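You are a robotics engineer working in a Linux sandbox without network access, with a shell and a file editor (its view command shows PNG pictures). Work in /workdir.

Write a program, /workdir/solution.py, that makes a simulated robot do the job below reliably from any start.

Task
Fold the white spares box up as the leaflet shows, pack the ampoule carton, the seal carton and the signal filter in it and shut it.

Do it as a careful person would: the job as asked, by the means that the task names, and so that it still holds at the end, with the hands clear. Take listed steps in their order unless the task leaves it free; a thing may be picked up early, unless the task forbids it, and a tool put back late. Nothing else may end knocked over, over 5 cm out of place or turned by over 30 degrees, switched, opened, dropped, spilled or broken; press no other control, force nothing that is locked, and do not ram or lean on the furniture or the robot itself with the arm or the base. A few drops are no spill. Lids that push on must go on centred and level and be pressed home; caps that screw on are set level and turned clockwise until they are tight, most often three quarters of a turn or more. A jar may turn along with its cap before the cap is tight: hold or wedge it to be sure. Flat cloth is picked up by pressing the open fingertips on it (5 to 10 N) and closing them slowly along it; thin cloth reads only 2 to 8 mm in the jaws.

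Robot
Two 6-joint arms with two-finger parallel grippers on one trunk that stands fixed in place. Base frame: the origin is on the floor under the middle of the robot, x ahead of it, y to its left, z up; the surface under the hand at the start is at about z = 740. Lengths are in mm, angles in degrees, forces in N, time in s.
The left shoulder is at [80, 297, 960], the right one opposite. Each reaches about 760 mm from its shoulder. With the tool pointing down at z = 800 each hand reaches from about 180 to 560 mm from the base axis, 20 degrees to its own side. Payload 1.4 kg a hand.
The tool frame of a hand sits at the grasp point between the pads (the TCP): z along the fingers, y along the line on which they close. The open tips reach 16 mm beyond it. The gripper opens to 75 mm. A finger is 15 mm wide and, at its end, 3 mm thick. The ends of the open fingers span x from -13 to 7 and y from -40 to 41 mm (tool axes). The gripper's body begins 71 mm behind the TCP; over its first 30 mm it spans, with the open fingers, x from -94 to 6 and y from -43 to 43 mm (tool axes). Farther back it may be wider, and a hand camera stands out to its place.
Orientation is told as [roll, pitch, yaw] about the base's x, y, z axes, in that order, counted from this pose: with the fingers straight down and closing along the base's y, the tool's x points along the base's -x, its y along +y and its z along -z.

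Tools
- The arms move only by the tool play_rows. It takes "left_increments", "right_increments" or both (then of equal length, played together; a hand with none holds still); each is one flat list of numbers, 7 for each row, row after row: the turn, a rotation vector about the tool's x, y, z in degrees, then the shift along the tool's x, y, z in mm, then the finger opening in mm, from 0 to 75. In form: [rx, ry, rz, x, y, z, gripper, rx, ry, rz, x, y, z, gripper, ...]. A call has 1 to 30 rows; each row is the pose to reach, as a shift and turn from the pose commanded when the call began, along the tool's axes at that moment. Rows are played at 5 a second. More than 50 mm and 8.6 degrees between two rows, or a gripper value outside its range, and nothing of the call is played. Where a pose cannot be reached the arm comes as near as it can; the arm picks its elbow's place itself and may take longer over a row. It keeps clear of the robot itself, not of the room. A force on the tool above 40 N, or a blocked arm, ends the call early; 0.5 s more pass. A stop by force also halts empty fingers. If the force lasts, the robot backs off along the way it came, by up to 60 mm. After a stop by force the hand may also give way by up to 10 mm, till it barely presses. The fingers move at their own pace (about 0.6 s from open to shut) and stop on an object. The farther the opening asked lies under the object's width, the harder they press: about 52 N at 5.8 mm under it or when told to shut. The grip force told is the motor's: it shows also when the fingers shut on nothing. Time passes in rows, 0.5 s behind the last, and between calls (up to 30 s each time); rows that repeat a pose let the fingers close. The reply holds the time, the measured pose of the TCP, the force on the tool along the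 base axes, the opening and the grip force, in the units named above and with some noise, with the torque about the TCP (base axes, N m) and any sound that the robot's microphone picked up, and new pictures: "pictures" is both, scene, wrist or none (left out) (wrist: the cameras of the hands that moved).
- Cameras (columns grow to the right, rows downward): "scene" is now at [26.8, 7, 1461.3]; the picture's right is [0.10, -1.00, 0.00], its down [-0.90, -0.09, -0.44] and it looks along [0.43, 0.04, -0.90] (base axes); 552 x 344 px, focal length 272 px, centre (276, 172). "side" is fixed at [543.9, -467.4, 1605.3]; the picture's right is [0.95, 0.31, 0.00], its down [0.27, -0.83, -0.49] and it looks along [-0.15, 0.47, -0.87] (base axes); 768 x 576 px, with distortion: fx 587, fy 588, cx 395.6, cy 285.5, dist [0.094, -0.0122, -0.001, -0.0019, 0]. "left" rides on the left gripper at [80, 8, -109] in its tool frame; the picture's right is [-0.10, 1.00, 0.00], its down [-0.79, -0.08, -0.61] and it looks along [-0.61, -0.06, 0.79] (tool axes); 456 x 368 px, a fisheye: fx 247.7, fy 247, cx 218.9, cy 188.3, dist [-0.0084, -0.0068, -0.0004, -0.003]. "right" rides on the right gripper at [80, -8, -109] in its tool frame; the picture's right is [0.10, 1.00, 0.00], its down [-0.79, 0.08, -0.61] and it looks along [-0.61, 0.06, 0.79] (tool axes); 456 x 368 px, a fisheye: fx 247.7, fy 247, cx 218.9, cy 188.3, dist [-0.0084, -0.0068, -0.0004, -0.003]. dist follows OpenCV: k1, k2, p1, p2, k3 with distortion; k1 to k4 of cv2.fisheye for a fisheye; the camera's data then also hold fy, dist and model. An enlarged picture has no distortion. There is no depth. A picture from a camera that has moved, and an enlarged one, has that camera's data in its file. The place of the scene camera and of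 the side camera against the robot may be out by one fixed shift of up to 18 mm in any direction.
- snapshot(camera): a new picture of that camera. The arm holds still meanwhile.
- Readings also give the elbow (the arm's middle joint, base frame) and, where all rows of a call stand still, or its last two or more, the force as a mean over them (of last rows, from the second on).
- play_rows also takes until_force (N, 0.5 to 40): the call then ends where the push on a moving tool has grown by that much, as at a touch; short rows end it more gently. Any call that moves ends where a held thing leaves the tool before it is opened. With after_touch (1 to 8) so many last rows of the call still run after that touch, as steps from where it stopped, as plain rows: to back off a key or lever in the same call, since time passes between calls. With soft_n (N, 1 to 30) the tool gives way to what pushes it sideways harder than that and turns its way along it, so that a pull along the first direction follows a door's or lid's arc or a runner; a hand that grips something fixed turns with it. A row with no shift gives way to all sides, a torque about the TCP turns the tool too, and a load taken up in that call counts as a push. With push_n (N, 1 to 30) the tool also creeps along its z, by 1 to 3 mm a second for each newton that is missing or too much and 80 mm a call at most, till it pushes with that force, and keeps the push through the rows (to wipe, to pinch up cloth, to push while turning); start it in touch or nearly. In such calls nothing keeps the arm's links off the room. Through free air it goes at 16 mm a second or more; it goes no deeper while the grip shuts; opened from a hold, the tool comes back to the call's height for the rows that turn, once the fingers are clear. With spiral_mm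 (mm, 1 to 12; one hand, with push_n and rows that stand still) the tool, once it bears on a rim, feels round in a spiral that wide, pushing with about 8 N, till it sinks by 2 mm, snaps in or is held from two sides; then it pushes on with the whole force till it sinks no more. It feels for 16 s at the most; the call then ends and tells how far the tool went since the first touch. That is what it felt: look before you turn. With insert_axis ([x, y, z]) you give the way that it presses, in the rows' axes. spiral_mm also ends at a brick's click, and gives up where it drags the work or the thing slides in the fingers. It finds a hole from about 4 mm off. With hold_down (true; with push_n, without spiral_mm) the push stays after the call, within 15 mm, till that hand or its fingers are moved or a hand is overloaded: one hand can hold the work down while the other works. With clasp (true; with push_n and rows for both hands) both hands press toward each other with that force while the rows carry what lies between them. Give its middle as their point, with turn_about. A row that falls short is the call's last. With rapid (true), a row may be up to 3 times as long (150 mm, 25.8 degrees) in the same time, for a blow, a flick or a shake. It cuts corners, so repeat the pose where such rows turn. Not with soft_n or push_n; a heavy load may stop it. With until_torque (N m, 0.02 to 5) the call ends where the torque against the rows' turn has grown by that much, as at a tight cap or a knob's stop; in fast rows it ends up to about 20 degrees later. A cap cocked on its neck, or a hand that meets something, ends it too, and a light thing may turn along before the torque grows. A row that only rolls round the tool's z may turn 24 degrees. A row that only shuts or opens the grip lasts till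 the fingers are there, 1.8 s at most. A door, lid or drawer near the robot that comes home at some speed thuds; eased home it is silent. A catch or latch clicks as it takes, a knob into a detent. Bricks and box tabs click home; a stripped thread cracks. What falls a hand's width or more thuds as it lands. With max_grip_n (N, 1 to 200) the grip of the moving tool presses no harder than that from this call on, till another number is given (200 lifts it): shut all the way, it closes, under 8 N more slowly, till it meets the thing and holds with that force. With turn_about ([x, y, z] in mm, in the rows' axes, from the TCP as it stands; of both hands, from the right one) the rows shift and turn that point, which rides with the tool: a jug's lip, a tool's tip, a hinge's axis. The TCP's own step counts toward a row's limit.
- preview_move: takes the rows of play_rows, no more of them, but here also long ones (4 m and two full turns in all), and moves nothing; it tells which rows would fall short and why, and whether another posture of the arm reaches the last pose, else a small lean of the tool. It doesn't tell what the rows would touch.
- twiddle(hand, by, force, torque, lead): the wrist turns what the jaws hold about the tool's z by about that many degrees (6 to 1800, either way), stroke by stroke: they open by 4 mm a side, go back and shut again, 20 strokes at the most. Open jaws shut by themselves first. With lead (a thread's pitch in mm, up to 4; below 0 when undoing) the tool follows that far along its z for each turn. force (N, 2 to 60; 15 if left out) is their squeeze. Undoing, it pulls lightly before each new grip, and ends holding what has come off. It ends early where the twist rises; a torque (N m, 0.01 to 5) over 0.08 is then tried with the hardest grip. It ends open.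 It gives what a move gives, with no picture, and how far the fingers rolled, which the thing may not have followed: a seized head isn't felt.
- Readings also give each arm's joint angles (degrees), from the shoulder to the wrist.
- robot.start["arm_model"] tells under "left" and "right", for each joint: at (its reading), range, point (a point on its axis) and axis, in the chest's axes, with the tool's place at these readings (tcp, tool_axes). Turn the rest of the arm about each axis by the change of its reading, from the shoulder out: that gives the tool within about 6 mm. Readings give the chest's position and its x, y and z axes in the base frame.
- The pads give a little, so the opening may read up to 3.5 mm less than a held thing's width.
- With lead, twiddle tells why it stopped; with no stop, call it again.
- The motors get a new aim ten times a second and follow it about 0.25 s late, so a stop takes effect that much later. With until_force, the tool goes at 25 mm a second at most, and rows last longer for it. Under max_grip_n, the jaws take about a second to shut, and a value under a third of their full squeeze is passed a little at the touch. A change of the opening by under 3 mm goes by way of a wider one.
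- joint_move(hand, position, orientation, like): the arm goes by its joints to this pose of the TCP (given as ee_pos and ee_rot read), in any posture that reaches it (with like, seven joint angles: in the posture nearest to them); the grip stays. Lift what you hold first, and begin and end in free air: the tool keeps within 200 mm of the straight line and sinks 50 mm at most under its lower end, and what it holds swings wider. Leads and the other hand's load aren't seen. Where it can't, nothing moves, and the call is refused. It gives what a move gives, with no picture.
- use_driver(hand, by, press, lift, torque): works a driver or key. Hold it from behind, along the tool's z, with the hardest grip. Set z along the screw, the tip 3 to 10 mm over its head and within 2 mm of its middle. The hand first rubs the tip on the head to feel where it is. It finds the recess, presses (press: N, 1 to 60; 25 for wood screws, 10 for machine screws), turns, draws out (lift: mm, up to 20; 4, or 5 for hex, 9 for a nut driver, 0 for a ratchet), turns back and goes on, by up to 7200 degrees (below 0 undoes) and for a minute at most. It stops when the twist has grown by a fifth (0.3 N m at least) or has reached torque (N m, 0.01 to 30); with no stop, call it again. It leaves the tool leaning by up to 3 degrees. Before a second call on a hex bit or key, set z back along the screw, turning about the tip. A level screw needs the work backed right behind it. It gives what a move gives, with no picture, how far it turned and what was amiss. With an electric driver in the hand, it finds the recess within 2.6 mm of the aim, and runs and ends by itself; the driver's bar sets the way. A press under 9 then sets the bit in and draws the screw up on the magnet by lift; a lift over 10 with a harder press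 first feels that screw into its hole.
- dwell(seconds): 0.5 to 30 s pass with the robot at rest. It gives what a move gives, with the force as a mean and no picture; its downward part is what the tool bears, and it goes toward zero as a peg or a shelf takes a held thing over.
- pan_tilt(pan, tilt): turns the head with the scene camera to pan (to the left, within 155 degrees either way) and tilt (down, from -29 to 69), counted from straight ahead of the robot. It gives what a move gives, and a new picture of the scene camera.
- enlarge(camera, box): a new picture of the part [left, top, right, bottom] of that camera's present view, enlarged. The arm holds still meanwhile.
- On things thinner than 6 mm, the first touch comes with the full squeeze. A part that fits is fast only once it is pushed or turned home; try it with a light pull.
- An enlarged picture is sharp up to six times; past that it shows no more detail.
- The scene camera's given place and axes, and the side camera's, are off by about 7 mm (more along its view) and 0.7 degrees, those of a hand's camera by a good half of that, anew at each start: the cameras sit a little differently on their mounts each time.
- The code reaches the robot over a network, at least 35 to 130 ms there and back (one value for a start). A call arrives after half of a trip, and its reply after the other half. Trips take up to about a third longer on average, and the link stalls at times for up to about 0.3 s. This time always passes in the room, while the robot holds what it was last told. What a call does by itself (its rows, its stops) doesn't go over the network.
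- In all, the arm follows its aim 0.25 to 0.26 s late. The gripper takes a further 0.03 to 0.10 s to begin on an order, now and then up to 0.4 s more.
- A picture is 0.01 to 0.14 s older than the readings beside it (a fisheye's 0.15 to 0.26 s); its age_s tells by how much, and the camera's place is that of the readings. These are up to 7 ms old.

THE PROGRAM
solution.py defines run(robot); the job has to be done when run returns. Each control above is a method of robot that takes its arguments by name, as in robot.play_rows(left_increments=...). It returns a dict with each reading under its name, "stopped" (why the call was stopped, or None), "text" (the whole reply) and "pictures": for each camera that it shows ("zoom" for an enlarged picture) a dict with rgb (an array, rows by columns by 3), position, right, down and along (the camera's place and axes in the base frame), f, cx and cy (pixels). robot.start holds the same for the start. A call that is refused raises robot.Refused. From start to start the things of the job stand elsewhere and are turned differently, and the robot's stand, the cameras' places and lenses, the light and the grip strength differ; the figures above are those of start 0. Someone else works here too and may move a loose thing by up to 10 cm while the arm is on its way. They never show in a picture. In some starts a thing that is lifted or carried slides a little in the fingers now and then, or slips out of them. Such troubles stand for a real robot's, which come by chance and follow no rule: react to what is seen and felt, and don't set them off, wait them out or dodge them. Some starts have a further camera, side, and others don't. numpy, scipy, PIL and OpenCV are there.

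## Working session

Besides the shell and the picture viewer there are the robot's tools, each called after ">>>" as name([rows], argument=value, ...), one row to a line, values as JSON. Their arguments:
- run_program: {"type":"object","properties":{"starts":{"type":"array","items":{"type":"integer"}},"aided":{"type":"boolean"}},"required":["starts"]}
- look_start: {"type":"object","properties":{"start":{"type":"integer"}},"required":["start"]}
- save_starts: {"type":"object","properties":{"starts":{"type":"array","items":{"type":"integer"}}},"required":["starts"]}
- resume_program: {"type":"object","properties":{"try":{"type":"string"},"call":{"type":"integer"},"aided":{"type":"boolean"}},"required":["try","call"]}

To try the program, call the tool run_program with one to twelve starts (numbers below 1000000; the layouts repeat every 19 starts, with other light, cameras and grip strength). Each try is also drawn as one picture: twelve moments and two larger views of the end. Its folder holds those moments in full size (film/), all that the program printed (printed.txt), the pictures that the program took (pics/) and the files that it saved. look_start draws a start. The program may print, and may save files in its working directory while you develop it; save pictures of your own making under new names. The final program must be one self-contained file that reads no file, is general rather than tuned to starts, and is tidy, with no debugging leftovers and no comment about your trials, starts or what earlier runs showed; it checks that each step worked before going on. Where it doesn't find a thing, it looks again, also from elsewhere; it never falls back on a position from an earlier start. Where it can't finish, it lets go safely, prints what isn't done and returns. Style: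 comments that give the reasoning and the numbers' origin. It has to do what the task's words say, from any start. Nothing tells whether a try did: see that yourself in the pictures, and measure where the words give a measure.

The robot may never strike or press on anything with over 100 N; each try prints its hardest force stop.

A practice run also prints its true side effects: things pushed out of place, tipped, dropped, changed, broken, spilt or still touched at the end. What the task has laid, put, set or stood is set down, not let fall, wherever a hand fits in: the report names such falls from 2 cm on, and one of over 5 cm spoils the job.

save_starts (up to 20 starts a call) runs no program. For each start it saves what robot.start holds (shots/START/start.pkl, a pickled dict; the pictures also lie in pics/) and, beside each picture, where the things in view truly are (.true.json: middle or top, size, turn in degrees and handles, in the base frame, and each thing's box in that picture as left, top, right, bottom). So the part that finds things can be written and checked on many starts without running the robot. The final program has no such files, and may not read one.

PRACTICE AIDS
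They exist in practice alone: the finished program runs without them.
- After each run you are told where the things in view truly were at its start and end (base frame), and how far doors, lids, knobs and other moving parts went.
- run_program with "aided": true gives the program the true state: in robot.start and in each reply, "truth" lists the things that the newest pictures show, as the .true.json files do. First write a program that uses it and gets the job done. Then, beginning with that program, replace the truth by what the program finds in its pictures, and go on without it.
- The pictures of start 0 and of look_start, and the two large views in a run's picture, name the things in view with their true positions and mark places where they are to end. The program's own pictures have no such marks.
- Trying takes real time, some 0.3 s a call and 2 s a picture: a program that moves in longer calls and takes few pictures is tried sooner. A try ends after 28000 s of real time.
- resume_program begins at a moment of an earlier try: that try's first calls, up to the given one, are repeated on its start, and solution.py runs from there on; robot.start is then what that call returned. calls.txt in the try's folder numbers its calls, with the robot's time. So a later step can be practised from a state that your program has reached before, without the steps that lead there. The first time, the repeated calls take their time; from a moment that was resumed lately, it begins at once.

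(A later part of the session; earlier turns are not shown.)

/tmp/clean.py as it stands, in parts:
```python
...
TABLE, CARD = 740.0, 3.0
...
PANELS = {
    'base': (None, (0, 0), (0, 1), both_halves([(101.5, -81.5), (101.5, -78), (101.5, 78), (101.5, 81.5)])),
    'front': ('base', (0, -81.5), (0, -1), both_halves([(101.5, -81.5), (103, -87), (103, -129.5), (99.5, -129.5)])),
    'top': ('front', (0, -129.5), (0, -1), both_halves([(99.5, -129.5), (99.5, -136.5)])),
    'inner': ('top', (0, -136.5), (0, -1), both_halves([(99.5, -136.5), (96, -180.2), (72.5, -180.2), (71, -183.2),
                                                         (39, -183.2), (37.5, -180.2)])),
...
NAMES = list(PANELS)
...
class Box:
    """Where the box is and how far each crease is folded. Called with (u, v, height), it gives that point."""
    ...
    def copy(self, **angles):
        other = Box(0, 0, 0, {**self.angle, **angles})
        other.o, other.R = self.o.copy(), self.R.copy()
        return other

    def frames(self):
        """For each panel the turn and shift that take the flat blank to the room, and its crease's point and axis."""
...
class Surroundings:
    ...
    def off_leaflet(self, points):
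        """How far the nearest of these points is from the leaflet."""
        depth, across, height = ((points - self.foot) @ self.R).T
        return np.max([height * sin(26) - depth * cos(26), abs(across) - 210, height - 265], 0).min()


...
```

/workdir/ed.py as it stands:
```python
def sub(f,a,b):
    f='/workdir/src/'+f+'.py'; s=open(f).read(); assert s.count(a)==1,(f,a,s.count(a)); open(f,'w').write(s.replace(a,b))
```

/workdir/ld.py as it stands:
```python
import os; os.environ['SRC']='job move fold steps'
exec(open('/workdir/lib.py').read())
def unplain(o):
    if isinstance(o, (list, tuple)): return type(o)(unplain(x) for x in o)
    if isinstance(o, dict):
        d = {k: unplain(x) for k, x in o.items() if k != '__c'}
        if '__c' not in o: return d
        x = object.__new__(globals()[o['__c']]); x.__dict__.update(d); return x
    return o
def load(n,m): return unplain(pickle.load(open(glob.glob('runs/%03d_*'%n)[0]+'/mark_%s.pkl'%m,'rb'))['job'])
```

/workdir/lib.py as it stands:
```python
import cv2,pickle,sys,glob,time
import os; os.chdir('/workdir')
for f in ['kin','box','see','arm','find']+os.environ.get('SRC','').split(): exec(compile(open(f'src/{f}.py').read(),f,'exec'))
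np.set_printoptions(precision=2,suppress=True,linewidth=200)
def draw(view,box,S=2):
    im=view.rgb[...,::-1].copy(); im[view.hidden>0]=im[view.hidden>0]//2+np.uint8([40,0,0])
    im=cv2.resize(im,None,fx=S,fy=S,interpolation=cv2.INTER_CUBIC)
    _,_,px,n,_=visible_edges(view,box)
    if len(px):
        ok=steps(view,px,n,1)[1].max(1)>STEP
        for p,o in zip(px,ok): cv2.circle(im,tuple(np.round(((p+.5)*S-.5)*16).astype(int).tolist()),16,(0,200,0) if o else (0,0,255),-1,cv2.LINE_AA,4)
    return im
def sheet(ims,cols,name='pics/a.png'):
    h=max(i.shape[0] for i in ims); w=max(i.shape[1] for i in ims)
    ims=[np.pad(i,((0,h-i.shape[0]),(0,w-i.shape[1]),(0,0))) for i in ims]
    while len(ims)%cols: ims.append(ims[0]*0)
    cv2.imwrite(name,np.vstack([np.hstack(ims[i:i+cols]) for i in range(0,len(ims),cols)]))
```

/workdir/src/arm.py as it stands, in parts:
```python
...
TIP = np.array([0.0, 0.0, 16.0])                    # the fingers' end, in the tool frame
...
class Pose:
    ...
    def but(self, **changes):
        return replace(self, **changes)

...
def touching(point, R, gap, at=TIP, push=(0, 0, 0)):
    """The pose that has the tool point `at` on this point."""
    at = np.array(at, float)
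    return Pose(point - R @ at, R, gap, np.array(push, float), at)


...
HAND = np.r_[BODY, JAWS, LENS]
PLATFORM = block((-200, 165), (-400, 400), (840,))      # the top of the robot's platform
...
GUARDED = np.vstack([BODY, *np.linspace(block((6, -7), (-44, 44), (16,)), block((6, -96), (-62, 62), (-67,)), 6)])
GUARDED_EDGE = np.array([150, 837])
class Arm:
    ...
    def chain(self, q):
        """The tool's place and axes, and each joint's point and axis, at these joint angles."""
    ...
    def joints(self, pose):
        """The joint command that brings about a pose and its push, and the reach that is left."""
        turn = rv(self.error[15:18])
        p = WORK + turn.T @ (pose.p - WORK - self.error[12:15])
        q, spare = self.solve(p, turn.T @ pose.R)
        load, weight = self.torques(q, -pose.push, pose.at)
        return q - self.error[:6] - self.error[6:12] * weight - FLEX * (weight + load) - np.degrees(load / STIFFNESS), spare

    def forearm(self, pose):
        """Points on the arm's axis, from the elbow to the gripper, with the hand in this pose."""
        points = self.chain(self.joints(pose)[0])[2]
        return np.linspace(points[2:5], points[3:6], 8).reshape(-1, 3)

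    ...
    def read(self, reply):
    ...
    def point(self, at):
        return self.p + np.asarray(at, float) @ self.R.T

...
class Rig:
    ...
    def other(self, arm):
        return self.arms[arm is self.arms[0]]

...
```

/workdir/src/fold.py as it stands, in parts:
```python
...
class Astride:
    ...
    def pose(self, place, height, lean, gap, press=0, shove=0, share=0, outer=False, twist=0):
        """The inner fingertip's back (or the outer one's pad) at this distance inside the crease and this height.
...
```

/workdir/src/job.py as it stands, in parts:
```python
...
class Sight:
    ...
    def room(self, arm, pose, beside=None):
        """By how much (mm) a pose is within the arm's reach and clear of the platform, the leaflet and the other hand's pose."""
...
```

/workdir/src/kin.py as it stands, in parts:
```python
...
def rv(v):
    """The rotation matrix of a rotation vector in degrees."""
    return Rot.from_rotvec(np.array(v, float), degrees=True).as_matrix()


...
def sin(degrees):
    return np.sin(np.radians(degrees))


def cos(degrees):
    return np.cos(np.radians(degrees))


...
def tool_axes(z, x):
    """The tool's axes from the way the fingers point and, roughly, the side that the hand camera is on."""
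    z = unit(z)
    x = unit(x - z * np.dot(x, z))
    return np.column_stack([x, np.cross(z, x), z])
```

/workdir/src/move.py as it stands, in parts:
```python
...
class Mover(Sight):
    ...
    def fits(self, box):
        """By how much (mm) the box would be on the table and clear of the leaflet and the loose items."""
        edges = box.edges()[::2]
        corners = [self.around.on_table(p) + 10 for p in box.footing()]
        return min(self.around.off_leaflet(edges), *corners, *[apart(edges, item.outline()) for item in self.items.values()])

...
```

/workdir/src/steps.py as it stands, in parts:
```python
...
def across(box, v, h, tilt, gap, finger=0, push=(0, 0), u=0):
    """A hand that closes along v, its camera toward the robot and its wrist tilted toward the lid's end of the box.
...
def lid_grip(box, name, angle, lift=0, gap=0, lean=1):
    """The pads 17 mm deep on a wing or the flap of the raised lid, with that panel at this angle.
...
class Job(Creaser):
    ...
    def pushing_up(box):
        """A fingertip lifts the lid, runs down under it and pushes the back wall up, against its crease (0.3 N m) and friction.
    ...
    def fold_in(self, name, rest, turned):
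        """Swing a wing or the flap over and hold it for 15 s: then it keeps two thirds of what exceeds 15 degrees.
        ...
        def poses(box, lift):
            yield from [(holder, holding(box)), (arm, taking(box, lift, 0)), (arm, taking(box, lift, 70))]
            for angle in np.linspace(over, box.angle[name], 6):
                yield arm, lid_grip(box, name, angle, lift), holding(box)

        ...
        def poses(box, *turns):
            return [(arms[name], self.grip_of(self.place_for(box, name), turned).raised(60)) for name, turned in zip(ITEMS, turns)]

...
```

```bash
cd /workdir && grep -E "^(held|way|up) " runs/073_start67/log.txt | head -12 | sed -E 's/ (fe[-+]|top|iw|fw)=[-0-9]+//g' | cut -c1-200; echo; echo 069; grep -E "^(held|way|up) " runs/069_start73/log.txt | head -12 | cut -c1-200; diff <(sed -n '/def pushing_up/,/def pack/p' old/src_069/steps.py) /dev/null | head -70 | cut -c1-190
```

```text
held l t740 [-42.3 298.   12.6] F [ 0.3  0.6 -0.2] g 0.1 40.5 s-=91 s+=90 be-=91 be+=91 bw=4 | 404 -77 741 y8 t0
way l t745 [-41.5 294.9  32.2] F [-1.7  4.  -0.1] g 0.1 40.4 s-=91 s+=90 be-=91 be+=91 bw=6 | 404 -78 741 y7 t0
way l t746 [-32.9 274.5  84. ] F [-2.9  5.8  0.6] g 0.1 40.3 s-=91 s+=90 be-=91 be+=91 bw=10 fl=3 | 405 -79 741 y7 t0
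way l t748 [-17.6 236.3 124.5] F [ 0.4  1.2 -1.6] g 0.1 40.3 s-=91 s+=90 be-=91 be+=91 bw=14 lid=32 fl=2 | 406 -81 741 y7 t0
way l t749 [ -4.  193.8 157.7] F [-0.9  1.5 -0.8] g 0.1 40.1 s-=91 s+=90 be-=91 be+=91 bw=26 lid=36 fl=2 | 406 -81 741 y7 t0
way l t750 [ -2.7 152.5 176.6] F [-1.6  2.4  0.9] g 0.1 40.4 s-=91 s+=90 be-=91 be+=91 bw=36 lid=40 fl=2 | 406 -81 741 y7 t0
way l t752 [  0.3 126.5 134.4] F [0.  1.8 2.6] g 0.1 39.7 s-=91 s+=90 be-=91 be+=91 bw=27 lid=59 fl=1 | 406 -81 741 y7 t0
way l t753 [  1.3 112.4  89.7] F [-1.7  2.6  3.3] g 0.1 40.3 s-=91 s+=90 be-=91 be+=91 bw=25 lid=72 fl=1 | 406 -81 741 y7 t0
way l t755 [ 2.2 80.9 61.7] F [2.6 1.9 1.4] g 0.1 40.0 s-=91 s+=90 be-=91 be+=91 bw=20 lid=114 | 406 -81 741 y7 t0
way l t756 [ 2.5 77.3 56.1] F [2.3 5.4 3.6] g 0.1 40.0 s-=91 s+=90 be-=91 be+=91 bw=19 lid=121 fl=-4 | 406 -81 741 y7 t0
way l t756 [ 0.1 76.3 57. ] F [-2.3  8.9  2.8] g 0.1 40.0 s-=91 s+=90 be-=91 be+=91 bw=20 lid=120 fl=-4 | 406 -81 741 y7 t0
held l t796 [-42.1 298.8  12.3] F [ 1.1  1.5 -1.3] g 0.1 39.9 s-=91 s+=90 be-=91 be+=91 bw=10 lid=68 | 406 -81 741 y7 t0

069
held l t776 [-40.7 298.   13.7] F [0.2 0.6 0. ] g 0.2 41.3 s-=91 s+=90 fe-=90 fe+=90 be-=90 be+=91 fw=90 top=80 iw=99 bw=4 | 399 -76 741 y8 t0
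up l t781 [-30.8 291.6  32.3] F [ 0.2  1.4 -0.9] g 0.2 41.6 s-=91 s+=90 fe-=90 be-=90 be+=91 fw=90 top=80 iw=99 bw=8 lid=7 fl=1 | 399 -76 741 y8 t0
up l t783 [-20.7 270.8  80.7] F [-0.2  0.7 -4. ] g 0.2 41.2 s-=91 s+=90 fe-=90 be-=90 be+=91 fw=90 top=80 iw=99 bw=15 lid=14 fl=3 | 399 -76 741 y8 t0
up l t784 [-12.8 236.6 125.1] F [ 0.4  2.  -1.4] g 0.2 41.0 s-=91 s+=90 fe-=90 be-=90 be+=91 fw=90 top=80 iw=99 bw=28 lid=14 fl=3 | 399 -76 741 y7 t0
up l t786 [ -3.5 195.3 156.7] F [ 1.4  0.7 -2.4] g 0.2 40.8 s-=91 s+=90 fe-=90 be-=90 be+=91 fw=90 top=80 iw=99 bw=44 lid=14 fl=1 | 399 -76 741 y7 t0
up l t787 [ -2.4 154.  175.3] F [ 0.5  2.5 -1.5] g 0.2 41.2 s-=91 s+=90 fe-=90 be-=90 be+=91 fw=90 top=80 iw=99 bw=58 lid=13 fl=1 | 399 -76 741 y7 t0
up l t789 [ -0.6 129.9 127.4] F [0.3 1.1 0.5] g 0.2 41.2 s-=91 s+=90 fe-=90 be-=90 be+=91 fw=90 top=80 iw=99 bw=62 lid=11 fl=1 | 399 -76 741 y7 t0
up l t791 [  1.1 116.1  78.4] F [ 1.2  1.2 -0. ] g 0.2 41.2 s-=91 s+=90 fe-=90 fe+=90 be-=90 be+=91 fw=90 top=80 iw=99 bw=64 lid=7 | 399 -76 741 y7 t0
up l t792 [-0.6 91.1 50.3] F [-0.9  4.8  3. ] g 0.2 41.7 s-=91 s+=90 fe-=90 fe+=90 be-=90 be+=91 fw=90 top=80 iw=99 bw=80 lid=2 | 399 -76 741 y7 t0
up l t793 [-0.1 80.9 47.5] F [-0.4  5.   3.3] g 0.2 41.4 s-=91 s+=90 fe-=90 fe+=90 be-=90 be+=91 fw=90 top=80 iw=99 bw=90 | 399 -76 741 y7 t0
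up l t794 [-1.1 80.3 47.7] F [-3.   9.8  4.3] g 0.2 40.8 s-=91 s+=90 fe-=90 fe+=90 be-=92 be+=92 fw=90 top=80 iw=99 bw=91 | 399 -76 741 y7 t0
1,64d0
<     def pushing_up(box):
<         """A fingertip goes in under the lid and pushes the back wall up, with what its crease (0.3 N m) and friction take."""
<         path = []
<         for angle in (12, 20, 30, 45, 60, 75, 90):
<             force, drag = min(angle / 60, 1) * 300 * sin(angle) / 33, 0.5 * (angle < 90)
<             push = force * (-sin(angle) - drag * cos(angle)), force * (cos(angle) - drag * sin(angle))
<             path.append(across(box, 84 + 33 * cos(angle) / sin(angle), 28 + angle / 18, 58, 0, push=push))
<         return path
< 
<     def raise_back(self):
<         rig, (holder, arm) = self.rig, self.hands
< 
<         def holding(box):
<             return across(box, 10, CARD, -25, 0, push=(0, -20))
< 
<         def action():
<             self.arrange(lambda box: [(holder, holding(box)), (arm, across(box, 310, 26, 55, 0)), (arm, self.pushing_up(box)[-1]),
<                                       (arm, self.flap_grip(box.copy(flap=58), 55, 0, 8))], at_home=True)
<             self.park(holder)
<             self.fly(arm, across(self.box, 340, 90, 40, 30))
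<             self.look(arm)
<             box = self.box
<             self.press(holder, holding(box))
<             if box.angle['back'] < 12:      # lift the lid by its flap till the crease keeps it off the table
<                 grip = self.flap_grip(box, box.angle['back'], 30)
<                 rig.must(arm, grip.but(p=grip.p - 45 * grip.R[:, 2]), grip, grip.but(gap=0))
<                 rig.must(arm, *[self.flap_grip(box, back, 0, 8) for back in (15, 25, 40, 55, 55, 55)], spin=30)
<                 hand(self, 'swing', arm)  # DEV
<                 rig.must(arm, self.flap_grip(box, 40, 0, 3), self.flap_grip(box, 25, 0))
<                 rig.must(arm, arm.goal.but(gap=40), arm.goal.but(gap=40, p=arm.goal.p - 50 * arm.goal.R[:, 2]))
<                 hand(self, 'off', arm)  # DEV
<             rig.must(arm, across(box, 330, 110, 40, 0), across(box, 310, 26, 55, 0), speed=160)
<             path = self.pushing_up(box)
<             for pose in path:
<                 rig.must(arm, pose, speed=50)
<             hand(self, 'up', arm)  # DEV
<             rig.call('dwell', seconds=10)
<             rig.must(arm, *[pose.but(push=pose.push / 3) for pose in path[-2:2:-1]], across(box, 290, 40, 58, 0), speed=70)
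<             self.release(holder)
<             self.box = box.copy(back=45, lid=15)
<             self.look(holder, {'back': (0, 80), 'lid': (-4, 40)})
< 
<         self.fold_ears('back', 82)
<         self.attempt(action, lambda: self.box.angle['back'] > 33, {'back': (0, 80), 'lid': (-4, 40)})
< 
<     # -- packing
<     def place_for(self, box, name):
<         """The cartons lie side by side and the filter across their ends, clear of wings and flap and with room for the fingers."""
<         u, v, turn = {'ampoule carton': (24, -28, 0), 'seal carton': (24, 33, 0), 'signal filter': (-58, 0, 90)}[name]
<         return Item(name, box(box.flip * u, 4 + box.flip * v, CARD + ITEM_HEIGHT / 2), box.yaw + turn)
< 
<     def places_inside(self, name):
<         """An item's own place and the free ones near it, if need be at the cost of the places of those still to come."""
<         own, taken = self.place_for(self.box, name), self.others(name)
<         kept = [self.place_for(self.box, item.name).outline(8) for item in self.items.values() if item.name != name and not self.packed(item)]
<         places = [Item(name, own.p + self.box.R @ [du, dv, 0], own.yaw + turn) for du, dv in grid((110, 10), (84, 6)) for turn in (0, 90)]
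<         places = [place for place in places if self.packed(place, 20) and (abs(self.box.local(place.outline(18))[:, :2] - [0, 2]) < [96, 75]).all()
<                   and all(apart(place.outline(7), thing) > 0 for thing in taken)]
<         if not places:
<             raise Trouble('there is no room left for the %s' % name)
<         places = [place for place in places if all(apart(place.outline(), thing) > 0 for thing in kept)] or places
<         return sorted(places, key=lambda place: np.linalg.norm(place.p - own.p) + place.yaw - own.yaw)
< 
<     def pack(self):
```

```bash
cd /workdir && python3 - <<'EOF'
from ed import sub
sub('steps', """        Below 60 degrees the flap's edge would catch on the gripper's body, which stands 43 mm out at 87 mm from the tip.
""", """        At first the flap's edge rides on the finger's slope. Driven in under it, the finger would wedge and buckle the lid.
        Below 60 degrees that edge would also catch on the gripper's body, which stands 43 mm out at 87 mm from the tip.
""")
sub('steps', """((10, 210, -30), (25, 205, -20), (40, 200, -10), (55, 195, 0), (68, 190, 0), (68, 130, 0), (62, 80, 0))]""",
"""((10, 221, -30), (23, 220, -20), (33, 211, -15), (43, 198, -10), (55, 195, 0), (68, 190, 0), (68, 130, 0), (62, 80, 0))]""")
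sub('steps', "self.pushing_up(box)[4::5]", "self.pushing_up(box)[5::5]")
EOF
cat > t_w6.py <<'EOF'
exec(open('/workdir/ld.py').read())
def log(*a): pass
from multiprocessing import Pool
def J(st): 
    job=unplain(pickle.load(open('runs/071_start%d/mark_fold_lid.pkl'%st,'rb'))['job']); job.wary=0; return job
def holding(box): return across(box, -22, CARD, -25, 0, push=(0, -20), u=40)
def taking(box,name, lift, short):
    there, steep = lid_grip(box, name, box.angle[name]), lid_grip(box, name, box.angle[name], lift, lean=name == 'flap')
    return touching(there.p + there.R @ TIP, steep.R, 45, [0, 0, 16 + short])
def parts(job,arm,pose,beside=None):
    q, spare = arm.joints(pose); sl=np.minimum(q - arm.limits[:, 0], arm.limits[:, 1] - q)
    p, R = arm.chain(q)[:2]; points = p + HAND @ R.T
    off = (p + GUARDED @ R.T)[:, ::2] - GUARDED_EDGE
    d=dict(reach=spare-10,guard=(np.hypot(*off.clip(0).T) + off.max(1).clip(max=0)).min() - 22,plat=(points - PLATFORM[-1])[:, ::2].max(1).min() - 6,
      foot=np.linalg.norm(points[:, :2] - arm.points[0, :2], axis=1).min() - 70,leaf=job.around.off_leaflet(pose.p + HAND @ pose.R.T))
    d['J%d'%sl.argmin()]=3*sl.min()
    if beside is not None: d['arms']=cdist(arm.forearm(pose), job.rig.other(arm).forearm(beside)).min() - 155
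    k=min(d,key=d.get); return k,round(d[k])
if __name__=='__main__':
  for st in (68,59,60):
    job=J(st); holder,arm=job.hands; print(st,'leaflet',job.around.foot.round(), 'errors',arm.error[12:15].round())
    for x in (365,395,425):
      for yaw in (0,10,22):
        for lift in (0,32):
            b=Box(x,-70,yaw,job.box.angle).copy(back=40); n='wing-'
            out=[parts(job,arm,taking(b,n,lift,s)) for s in (70,0)]+[parts(job,arm,lid_grip(b,n,a,lift),holding(b)) for a in (0,20,45,80,120,158)]
            if st==68 or x==365: print(x,yaw,lift,'fits %.0f'%job.fits(b),' '.join('%s %d'%o for o in out))
EOF
python3 t_w6.py
```

```text
68 leaflet [621. -62. 740.] errors [ 4. -9.  6.]
365 0 0 fits 59 J5 -119 J5 -153 J2 -39 guard -10 guard 19 guard 49 guard 79 J3 52
365 0 32 fits 59 J5 -91 J5 -73 J5 30 guard 22 guard 19 guard 49 guard 79 J3 52
365 10 0 fits 26 J5 -136 foot -38 guard -41 guard -18 guard 0 guard 22 guard 55 plat 80
365 10 32 fits 26 foot 1 guard -1 guard 31 guard 12 guard 0 guard 22 guard 55 plat 80
365 22 0 fits -9 foot -38 guard -34 guard -44 guard -30 guard -16 guard 8 guard 37 guard 50
365 22 32 fits -9 guard 46 guard -21 guard 26 guard 4 guard -16 guard 8 guard 37 guard 50
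395 0 0 fits 89 J5 -130 J5 -160 J2 -36 guard -3 plat 31 plat 59 J3 83 J3 37
395 0 32 fits 89 J5 -106 J5 -90 J5 6 plat 24 plat 31 plat 59 J3 83 J3 37
395 10 0 fits 56 J5 -139 J5 -43 guard -40 guard -10 guard 18 guard 47 plat 79 plat 82
395 10 32 fits 56 J5 -22 J5 -11 plat 32 guard 22 guard 18 guard 47 plat 79 plat 82
395 22 0 fits 21 foot -17 guard -26 guard -41 guard -23 guard -1 guard 21 guard 56 guard 80
395 22 32 fits 21 guard 47 guard -6 guard 32 guard 13 guard -1 guard 21 guard 56 guard 80
425 0 0 fits 82 J5 -137 J5 -165 J5 -43 guard 6 plat 34 plat 78 J3 72 J3 20
425 0 32 fits 82 J5 -118 J5 -103 J5 -14 plat 30 plat 34 plat 78 J3 72 J3 20
425 10 0 fits 75 J5 -141 J5 -60 guard -39 plat -4 plat 31 plat 55 plat 93 J3 72
425 10 32 fits 75 J5 -41 J5 -30 plat 32 plat 24 plat 31 plat 55 plat 93 J3 72
425 22 0 fits 51 foot -28 guard -18 guard -40 guard -14 guard 18 guard 46 plat 79 plat 80
425 22 32 fits 51 J5 53 guard 12 plat 33 guard 24 guard 18 guard 46 plat 79 plat 80
59 leaflet [486.  40. 740.] errors [-34.  -5.  10.]
365 0 0 fits 13 J5 -154 J5 -148 J5 -33 guard -6 plat 26 plat 56 J3 62 J3 19
365 0 32 fits 13 J5 -99 J5 -87 J5 -1 plat 22 plat 26 plat 56 J3 62 J3 19
365 10 0 fits 16 J5 -111 J5 -42 guard -44 plat -16 guard 16 guard 45 guard 77 J3 66
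365 10 32 fits 16 J5 -22 J5 -14 plat 36 plat 24 guard 16 guard 45 guard 77 J3 66
365 22 0 fits 5 foot -18 guard -31 plat -43 guard -19 guard 1 guard 22 guard 54 guard 75
365 22 32 fits 5 guard 53 guard 0 guard 39 guard 20 guard 1 guard 22 guard 54 guard 75
60 leaflet [483. 151. 740.] errors [-8. 11.  4.]
365 0 0 fits 21 J5 -184 J5 -111 guard -24 plat -1 guard 35 plat 59 J3 81 J3 47
365 0 32 fits 21 J5 -70 J5 -60 J5 22 plat 32 guard 35 plat 59 J3 81 J3 47
365 10 0 fits 37 J5 -55 J5 -5 plat -28 guard -6 guard 18 guard 43 guard 71 plat 93
365 10 32 fits 37 J5 7 J5 12 plat 44 guard 29 guard 18 guard 43 guard 71 plat 93
365 22 0 fits 28 foot -2 guard -20 guard -28 guard -12 guard 0 guard 22 guard 50 guard 70
365 22 32 fits 28 guard 61 guard -2 guard 41 guard 23 guard 0 guard 22 guard 50 guard 70
```

```bash
cd /workdir && cat > t_w7.py <<'EOF'
exec(open('/workdir/t_w6.py').read().split("if __name__")[0])
def grip2(box, name, angle, lift=0, gap=0, lean=1, F=45):
    su, lift = np.sign(PANELS[name][1][0]), lift * np.interp(angle, [0, F], [1, 0])
    u, v, slant, camera = (su * 128.5, 245.5, -28 * su, -su)
    bent = box.copy(back=box.angle['back'] + 0.6 * lift, lid=box.angle['lid'] + 0.4 * lift, **{name: angle})
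    R = bent.frames()[0][NAMES.index(name)]
    return touching(bent.point(name, u, v), tool_axes(R @ [sin(lean * slant), -cos(lean * slant), 0], camera * R[:, 0]), gap)
def rolled(arm,pose,most):
    roll = arm.joints(pose)[0][5]
    short = np.clip(roll - np.clip(roll, arm.limits[5, 0] + 8, arm.limits[5, 1] - 8),-most,most)
    return pose.but(R=rv(-short * arm.sense[5] * pose.R[:, 2]) @ pose.R)
def take2(arm,box,name,lift,short,lean,most):
    there, steep = grip2(box, name, box.angle[name]), grip2(box, name, box.angle[name], lift, lean=lean)
    return rolled(arm,touching(there.p + there.R @ TIP, steep.R, 45, [0, 0, 16 + short]),most)
def one(st):
    job=J(st); holder,arm=job.hands; f=job.box.flip; n='wing-' if f>0 else 'wing+'; res=[]
    for lean,most,F in ((0,0,45),(0,0,80),(0,15,80),(0.5,0,80),(0.5,15,80),(0,25,80),(-0.5,25,80)):
      best=(-999,)
      for x in range(335,440,15):
       for y in (-100,-70,-40,-10):
        for yaw in (0,7.5,15,22.5,30):
          b=Box(x,f*y,90-(90-yaw)*f,job.box.angle).copy(back=39); ft=job.fits(b)
          if ft<=best[0] or ft<0: continue
          for lift in (32,24):
            m=('fits',round(ft))
            for g in [lambda s=s:parts(job,arm,take2(arm,b,n,lift,s,lean,most)) for s in (0,70)]+[lambda a=a:parts(job,arm,grip2(b,n,a,lift,F=F),holding(b)) for a in (0,20,45,65,80,120,158)]+[lambda:('hold',round(job.room(holder,holding(b))))]:
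                r=g(); m=min(m,r,key=lambda r:r[1])
                if m[1]<=best[0]: break
            else: best=(m[1],m[0],x,y,yaw,lift)
      res.append(best)
    return st,res
if __name__=='__main__':
    with Pool(4) as p:
        for st,res in p.map(one,(57,58,59,60,66,68,70,71,72,74)): print(st,' | '.join('%d %s %d,%d,%d l%d'%r if len(r)>1 else 'none' for r in res))
EOF
nproc; time python3 t_w7.py
```

```text
2
57 19 guard 425,-100,15 l32 | 19 guard 425,-100,15 l32 | 26 J5 425,-100,7 l32 | 14 plat 425,-100,7 l32 | 17 plat 410,-100,0 l32 | 31 J5 425,-40,7 l32 | 29 J5 410,-100,7 l32
58 21 fits 410,-100,15 l32 | 21 fits 410,-100,15 l32 | 27 J5 395,-70,7 l32 | 9 fits 425,-100,7 l32 | 18 fits 410,-100,0 l32 | 30 J5 380,-100,0 l32 | 29 J5 395,-100,7 l32
59 7 hold 365,-100,15 l32 | 7 hold 365,-100,15 l32 | 15 hold 365,-100,7 l32 | 7 plat 365,-100,7 l32 | 9 plat 350,-100,0 l32 | 18 J5 335,-100,0 l32 | 18 guard 350,-100,7 l32
60 17 guard 380,-100,15 l32 | 19 guard 380,-100,15 l32 | 26 J5 380,-100,7 l32 | 17 fits 395,-100,15 l32 | 17 plat 350,-100,0 l32 | 29 J5 350,-100,0 l32 | 28 J5 365,-100,7 l32
66 14 fits 425,-100,15 l32 | 14 fits 425,-100,15 l32 | 16 J5 410,-100,7 l32 | 6 plat 395,-100,7 l32 | 9 plat 380,-100,0 l32 | 29 J5 425,-100,7 l32 | 14 fits 425,-100,15 l32
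68 14 J5 425,-100,15 l32 | 14 J5 425,-100,15 l32 | 21 guard 425,-70,15 l32 | 2 plat 395,-100,7 l32 | 6 plat 425,-100,7 l32 | 28 plat 425,-100,7 l32 | 27 J5 425,-100,15 l32
70 22 plat 425,-100,15 l32 | 24 guard 425,-100,15 l32 | 27 J5 425,-100,7 l32 | 8 plat 425,-100,7 l32 | 13 plat 410,-100,0 l32 | 29 J5 425,-70,7 l32 | 29 J5 395,-100,7 l32
71 15 J5 410,-100,15 l32 | 15 J5 410,-100,15 l32 | 19 plat 410,-100,15 l32 | 3 plat 410,-100,15 l32 | 15 fits 425,-100,7 l32 | 26 plat 410,-100,7 l32 | 20 fits 410,-100,15 l32
72 19 J5 425,-100,15 l32 | 19 J5 425,-100,15 l32 | 23 plat 425,-70,15 l32 | 5 plat 395,-100,7 l32 | 7 plat 380,-100,0 l32 | 29 plat 410,-70,7 l32 | 25 hold 425,-100,15 l32
74 29 plat 425,-100,15 l32 | 29 plat 425,-100,15 l32 | 29 plat 425,-100,15 l32 | 14 plat 395,-100,7 l32 | 19 J5 410,-100,0 l32 | 31 J5 410,-40,7 l32 | 29 J5 395,-100,7 l32
real	0m14.334s
user	0m26.993s
sys	0m0.104s
```

```bash
cd /workdir && python3 - <<'EOF'
from ed import sub
sub('arm', """    def toward(self, other, t):""", """    def rolled(self, angle):
        return replace(self, R=rv(angle * self.R[:, 2]) @ self.R)

    def toward(self, other, t):""")
sub('arm', """    def forearm(self, pose):""", """    def overroll(self, pose, spare):
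        \"\"\"By how many degrees a pose lies beyond the wrist's roll, if that is to keep so many to spare.\"\"\"
        roll = self.joints(pose)[0][5]
        return self.sense[5] * (roll - np.clip(roll, self.limits[5, 0] + spare, self.limits[5, 1] - spare))

    def forearm(self, pose):""")
sub('steps', """    roll = arm.joints(pose)[0][5]
    short = (roll - np.clip(roll, arm.limits[5, 0] + 4, arm.limits[5, 1] - 4)) * (angle < 90)
    return pose.but(R=rv(-short * arm.sense[5] * pose.R[:, 2]) @ pose.R, gap=max(gap, 10 + abs(short) if abs(short) > 4 else 0))
""", """    short = arm.overroll(pose, 4) * (angle < 90)
    return pose.rolled(-short).but(gap=max(gap, 10 + abs(short) if abs(short) > 4 else 0))
""")
sub('steps', """            \"\"\"The open hand, so far short of the panel as it rests, and already as steep as the lid is to be.\"\"\"
""", """            \"\"\"The open hand, so far short of the panel as it rests, as steep as the lid is to be and up to 20 degrees askew.\"\"\"
""")
sub('steps', """            return touching(there.p + there.R @ TIP, steep.R, 45, [0, 0, 16 + short])
""", """            pose = touching(there.p + there.R @ TIP, steep.R, 55, [0, 0, 16 + short])
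            return pose.rolled(-np.clip(arm.overroll(pose, 8), -20, 20))
""")
sub('steps', "self.fold_in(name, 92, 22)", "self.fold_in(name, 92, 15)")
sub('job', "off.max(1).clip(max=0)).min() - 22)", "off.max(1).clip(max=0)).min() - 26)")
sub('arm', "22 mm from this edge (x, z): by preview_move.", "up to 26 mm from this edge (x, z), as preview_move tells.")
EOF
cat > t_w3.py <<'EOF'
exec(open('/workdir/ld.py').read())
def log(*a): pass
class Stop(Exception): pass
for back in (38,):
  for st in (57,58,59,60,66,68,70,71,72,74):
    job=unplain(pickle.load(open('runs/071_start%d/mark_fold_lid.pkl'%st,'rb'))['job']); job.wary=0
    job.box=job.box.copy(back=back); f=job.box.flip
    def mv(t): job.box=t; out.append('*'); return True
    job.move_box=mv; out=[]
    arr=job.arrange
    def arrange(poses,options,**k):
        t=time.time(); o=arr(poses,options,**k); out.append('(%d %d y%d) lift %d room %d fits %d %.1fs |'%(*job.box.o[:2],job.box.yaw,o[0],min(job.room(*p) for p in poses(job.box,*o)),job.fits(job.box),time.time()-t)); raise Stop
    job.arrange=arrange
    for name,rest,turned in [(n,92,15) for n in ['wing+','wing-'][::f]]+[('flap',58,0)]:
        try: job.fold_in(name,rest,turned)
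        except Stop: job.box.angle[name]=rest
    print(back,st,' '.join(out))
EOF
python3 t_w3.py
```

```text
38 57 * (365 70 y165) lift 0 room 38 fits 22 0.1s | * (405 70 y172) lift 32 room 16 fits 71 1.5s | (405 70 y172) lift 12 room 25 fits 71 0.0s |
38 58 * (355 -85 y15) lift 0 room 21 fits 42 0.4s | * (385 -85 y7) lift 32 room 15 fits 37 1.0s | (385 -85 y7) lift 0 room 2 fits 37 0.0s |
38 59 * (335 -85 y22) lift 0 room 17 fits 16 2.1s | * (365 -85 y7) lift 32 room 13 fits 18 1.0s | * (365 -70 y0) lift 0 room 23 fits 19 0.1s |
38 60 * (365 -70 y22) lift 12 room 20 fits 27 0.9s | * (385 -70 y15) lift 32 room 15 fits 18 0.3s | * (365 -70 y0) lift 0 room 16 fits 31 0.1s |
38 66 * (445 -115 y22) lift 0 room 6 fits 13 10.2s | (445 -115 y22) lift 32 room 11 fits 13 0.1s | * (385 -70 y0) lift 0 room 30 fits 22 0.1s |
38 68 * (395 -70 y22) lift 0 room 34 fits 20 1.7s | * (405 -85 y7) lift 32 room 18 fits 73 1.3s | (405 -85 y7) lift 0 room 19 fits 73 0.0s |
38 70 * (405 -70 y22) lift 0 room 35 fits 24 2.1s | * (405 -70 y7) lift 32 room 18 fits 67 1.0s | (405 -70 y7) lift 0 room 7 fits 67 0.0s |
38 71 * (375 -70 y22) lift 0 room 28 fits 20 1.2s | * (395 -85 y7) lift 32 room 17 fits 39 1.2s | (395 -85 y7) lift 0 room 13 fits 39 0.0s |
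38 72 * (355 -85 y15) lift 0 room 17 fits 35 0.4s | * (405 -70 y7) lift 32 room 16 fits 62 1.7s | (405 -70 y7) lift 0 room 20 fits 62 0.0s |
38 74 * (365 -70 y15) lift 0 room 32 fits 18 0.1s | * (385 -70 y7) lift 32 room 17 fits 61 0.7s | * (365 -70 y0) lift 12 room 22 fits 67 0.1s |
```

```bash
cd /workdir && W=200 ./lv 71/66 'MARK fold_lid' 400 | grep -E "arrange|fold_in|TROUBLE|>" | head; cat > t_w8.py <<'EOF'
exec(open('/workdir/t_w6.py').read().split("if __name__")[0])
job=J(66); holder,arm=job.hands; print(job.around.foot,job.around.table[:,0].round().tolist(),[i.p.round() for i in job.items.values()])
for x,y,yaw in ((385,-70,7),(385,-70,15),(400,-70,15),(415,-85,15),(415,-85,22),(445,-115,22),(400,-100,7)):
    b=Box(x,y,yaw,job.box.angle).copy(back=38); n='wing+'
    for lift in (0,24):
        out=[parts(job,arm,taking(b,n,lift,s)) for s in (70,0)]+[parts(job,arm,lid_grip(b,n,a,lift),holding(b)) for a in (0,30,80,120,158)]
        print(x,y,yaw,lift,'fits %.0f'%job.fits(b),'hold %.0f'%job.room(holder,holding(b)),' '.join('%s %d'%o for o in out))
EOF
python3 t_w8.py
```

```text
arrange [0] fine False fits 26 target [ 455. -145.] 29.500000000000004 score -3
fold_in wing+ lift 0 room 10
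fold_in wing- lift 24 room 6
arrange [0] fine False fits 4 target [385. -70.] 0.0 score 13
fold_in flap lift 12 room 30
[651. -47. 740.] [[798.0, 556.0], [621.0, 556.0], [381.0, 553.0], [285.0, 550.0], [276.0, 538.0], [273.0, 532.0], [273.0, -317.0], [276.0, -545.0], [288.0, -569.0], [309.0, -608.0], [312.0, -611.0], [360.0, -626.0], [378.0, -629.0], [609.0, -632.0], [798.0, -632.0]] [array([ 330., -384.,  750.]), array([ 475., -428.,  750.]), array([ 331., -504.,  750.])]
385 -70 7 0 fits -2 hold 45 reach 60 reach 78 J3 -85 J3 -67 reach 61 J5 104 J5 12
385 -70 7 24 fits -2 hold 45 reach 38 reach 56 J3 -78 J3 -68 reach 61 J5 104 J5 12
385 -70 15 0 fits -26 hold 41 J4 110 J4 113 J3 -28 J3 -3 J3 92 plat 128 J5 44
385 -70 15 24 fits -26 hold 41 J3 78 reach 103 J3 -72 J3 -29 J3 92 plat 128 J5 44
400 -70 15 0 fits -11 hold 41 reach 108 J4 114 J3 -59 J3 -22 reach 83 J5 131 J5 41
400 -70 15 24 fits -11 hold 41 reach 72 reach 88 J3 -71 J3 -61 reach 83 J5 131 J5 41
415 -85 15 0 fits 4 hold 39 reach 99 reach 111 J3 -66 J3 -53 reach 66 J5 134 J5 44
415 -85 15 24 fits 4 hold 39 reach 59 reach 74 J3 -68 J3 -57 reach 66 J5 134 J5 44
415 -85 22 0 fits -16 hold 37 J4 114 J4 121 J3 19 J3 28 reach 97 plat 140 J5 73
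415 -85 22 24 fits -16 hold 37 J3 94 reach 116 J3 -61 J3 -2 reach 97 plat 140 J5 73
445 -115 22 0 fits 14 hold 25 J4 118 J4 126 reach 6 reach 2 reach 63 arms 149 J5 77
445 -115 22 24 fits 14 hold 25 reach 74 reach 85 J3 -53 J3 -42 reach 63 arms 149 J5 77
400 -100 7 0 fits 13 hold 43 reach 54 reach 68 J3 -76 J3 -60 reach 40 J5 114 J5 22
400 -100 7 24 fits 13 hold 43 reach 24 reach 39 reach -90 reach -64 reach 40 J5 114 J5 22
```

```bash
cd /workdir && ./fin old/clean_074a.py && for f in kin box see arm find job move fold steps; do awk -v f=$f 'length>140 && !/# DEV$/ {print f":"NR": "$0}' src/$f.py; done
```

```text
2179 lines
see:205:     maps = np.array([np.max([(1 - s * s / 2) * shifted(edge, np.round(s * reach * n)) for s in offsets], 0) for edge, n in zip(edges, WAYS)])
see:218:     return np.stack(np.meshgrid(*[step * np.arange(-round(limit / step), round(limit / step) + 1) for limit, step in spans]), -1).reshape(-1, len(spans))
arm:166:         """So many poses on the line from one to another. The hand turns as its joints would, so that the wrist never has to pass its stop."""
arm:168:         return [start.toward(end, t).but(R=self.truly(q0 + t * (q1 - q0), 0, 0, self.error)[1]) for t in np.arange(1, count + 1) / (count + 1)]
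arm:237:                 arguments[arm.name + '_increments'] = [float(x) for row in rows[:30] for x in (*to_rv(R.T @ row.R), *(row.p - p) @ R, row.gap)]
arm:263:             parts = 1 + int(max(max(np.linalg.norm(b.p - a.p) / 49, np.linalg.norm(to_rv(b.R @ a.R.T)) / 8.5) for a, b in zip(starts, step)))
find:88:         card, wood = [rectangle(0, 40, -210, 210)], [rectangle(-24, -3, -210, 210), rectangle(-24, 40, 222, 260), rectangle(-24, 40, -260, -222)]
find:171:         fits.append((np.hypot(misses[best].std(), misses[best].mean() / 2) + lost, Item(name, np.r_[middle + lost * smear / 2, z], yaws[best, 0], height)))
find:184:         contours = [c[:, 0] for c in cv2.findContours(mask, cv2.RETR_LIST, cv2.CHAIN_APPROX_NONE)[0] if len(c) > 40 and view.shows(c[:, 0]).mean() > 0.5]
find:192:         return (moved(item) < 120 and item.p[0] > PLATFORM[-1, 0] + 25 and around.on_table(item.p) > -60 and around.off_leaflet(item.p[None]) > 0
job:169:         self.match([rig.hand_view(arm, (0.3, 0.1)), rig.hand_view(rig.other(arm), (3, 0.5)), self.scene_view(self.box(0, 50, 30), 620)], loose)
job:219:                 or any(by_hand(arm, places) for places in (corner, [(230, 430), (350, 360), (230, 230), (350, 180), (230, 40)]) for arm in self.rig.arms)):
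move:175:             return (min(*clear, self.around.off_leaflet(there.outline()), 15) + min(reach, self.around.on_table(p) - 50, self.room(arm, drawing(arm, tilt, p)), 30)
move:180:         goal = max((item.p + rv(turn * UP) @ home * (far + 120) for turn, far in grid((25, 12.5) if raked(tilt) else (180, 12), (90, 15))), key=merit)
move:181:         self.slide(arm, drawing(arm, tilt, item.p), drawing(arm, tilt, goal + 20 * raked(tilt) * unit(goal - item.p)))      # it trails the tips
move:275:             """Those next to the robot first, so that room is left. The last are on the blank, where one hand can pass an item to the other."""
move:277:             spots = [Item(name, np.array([x, arm.side * y, z]), yaw) for x in range(270, 531, 20) for y in range(365, 566, 20) for yaw in (90, 0)]
move:280:             return spots and spots + free(arm, [Item(name, np.array([x, 0, z + CARD]), yaw) for x in (350, 380, 320, 410) for yaw in (0, 90)])
fold:84:         gaps = np.array([squeeze_gap(length, place, lean, lean + np.degrees(np.arcsin((depth + place * sin(lean)) / length))) for lean in leans])
fold:86:         gaps = np.minimum.accumulate(np.minimum(arm.gap + gaps - gaps[0] - firmness * np.interp(leans, [0, 12, 30], [2.8, 2.2, 1]), arm.goal.gap))
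fold:111:         opening = [astride.pose(place, CARD, lean, min(75, arm.gap + more), press) for more, press in ((8, 16), (20, 14), (35, 12), (75, 8))]
steps:73:         rig.must(arm, *[pose(angle, 50, 0) for angle in np.arange(150, 85, -8)], *[pose(86, height, 30) for height in (50, 50, 110)], spin=42)
steps:91:                                                                  for name in loose for angle, height in ((0, 95), (90, 50), (158, 50))], at_home=True)
steps:142:             arc, over[:3] = [(-125, 60, -50, 60, (0, 0))], [(-100, 68, -50, 60, (0, 0)), (-46, 68, -50, 60, (6, 0)), (-44, 58, -38, 52, (4, -4))]
steps:162:                     rig.must(arm, *[pinch(tilt, 10, arm.gap + 4) for tilt in (0, 5)], *[pinch(tilt, 10, 0) for tilt in (5, 5, 5, -2, -2)], spin=15)
steps:185:             self.arrange(lambda box: [(helper, self.side_grip(box, tip, 40)) for tip in (0, 16)] + [(helper, holding(box)), (arm, wedge(box, -205, 10))]
steps:230:         path = [across(box, 82 + reach * cos(angle), reach * sin(angle), 58, 0, push=np.array([-sin(angle), cos(angle)]) * 4 * angle / reach, u=u)
steps:231:                 for angle, reach, u in ((10, 221, -30), (23, 220, -20), (33, 211, -15), (43, 198, -10), (55, 195, 0), (68, 190, 0), (68, 130, 0), (62, 80, 0))]
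steps:352:         kept = [self.place_for(self.box, item.name).outline(8) for item in self.items.values() if item.name != name and not self.packed(item)]
steps:354:         places = [place for place in places if self.packed(place, 20) and (abs(self.box.local(place.outline(18))[:, :2] - [0, 2]) < [96, 75]).all()
steps:429:             arc = [tucking(box, v - 30 * cos(t), h - 28 * sin(t), span, (push * sin(t), -push * cos(t))) for t, push in ((30, 0), (50, 2.5), (70, 6))]
steps:436:                 tilt = min(11 + np.degrees(np.arcsin((h + 26 - 49.5) / 153)), 36)       # the lid is open by the clamp's tilt less 11 degrees
steps:491:     steps = [('finding things', job.prepare), ('the sides', job.raise_sides), ('the ears', job.turn_ears_in), ('the front wall', job.roll_front),
```

```bash
cd /workdir && ./mk QUIET=1
```

```text
(no output)
```

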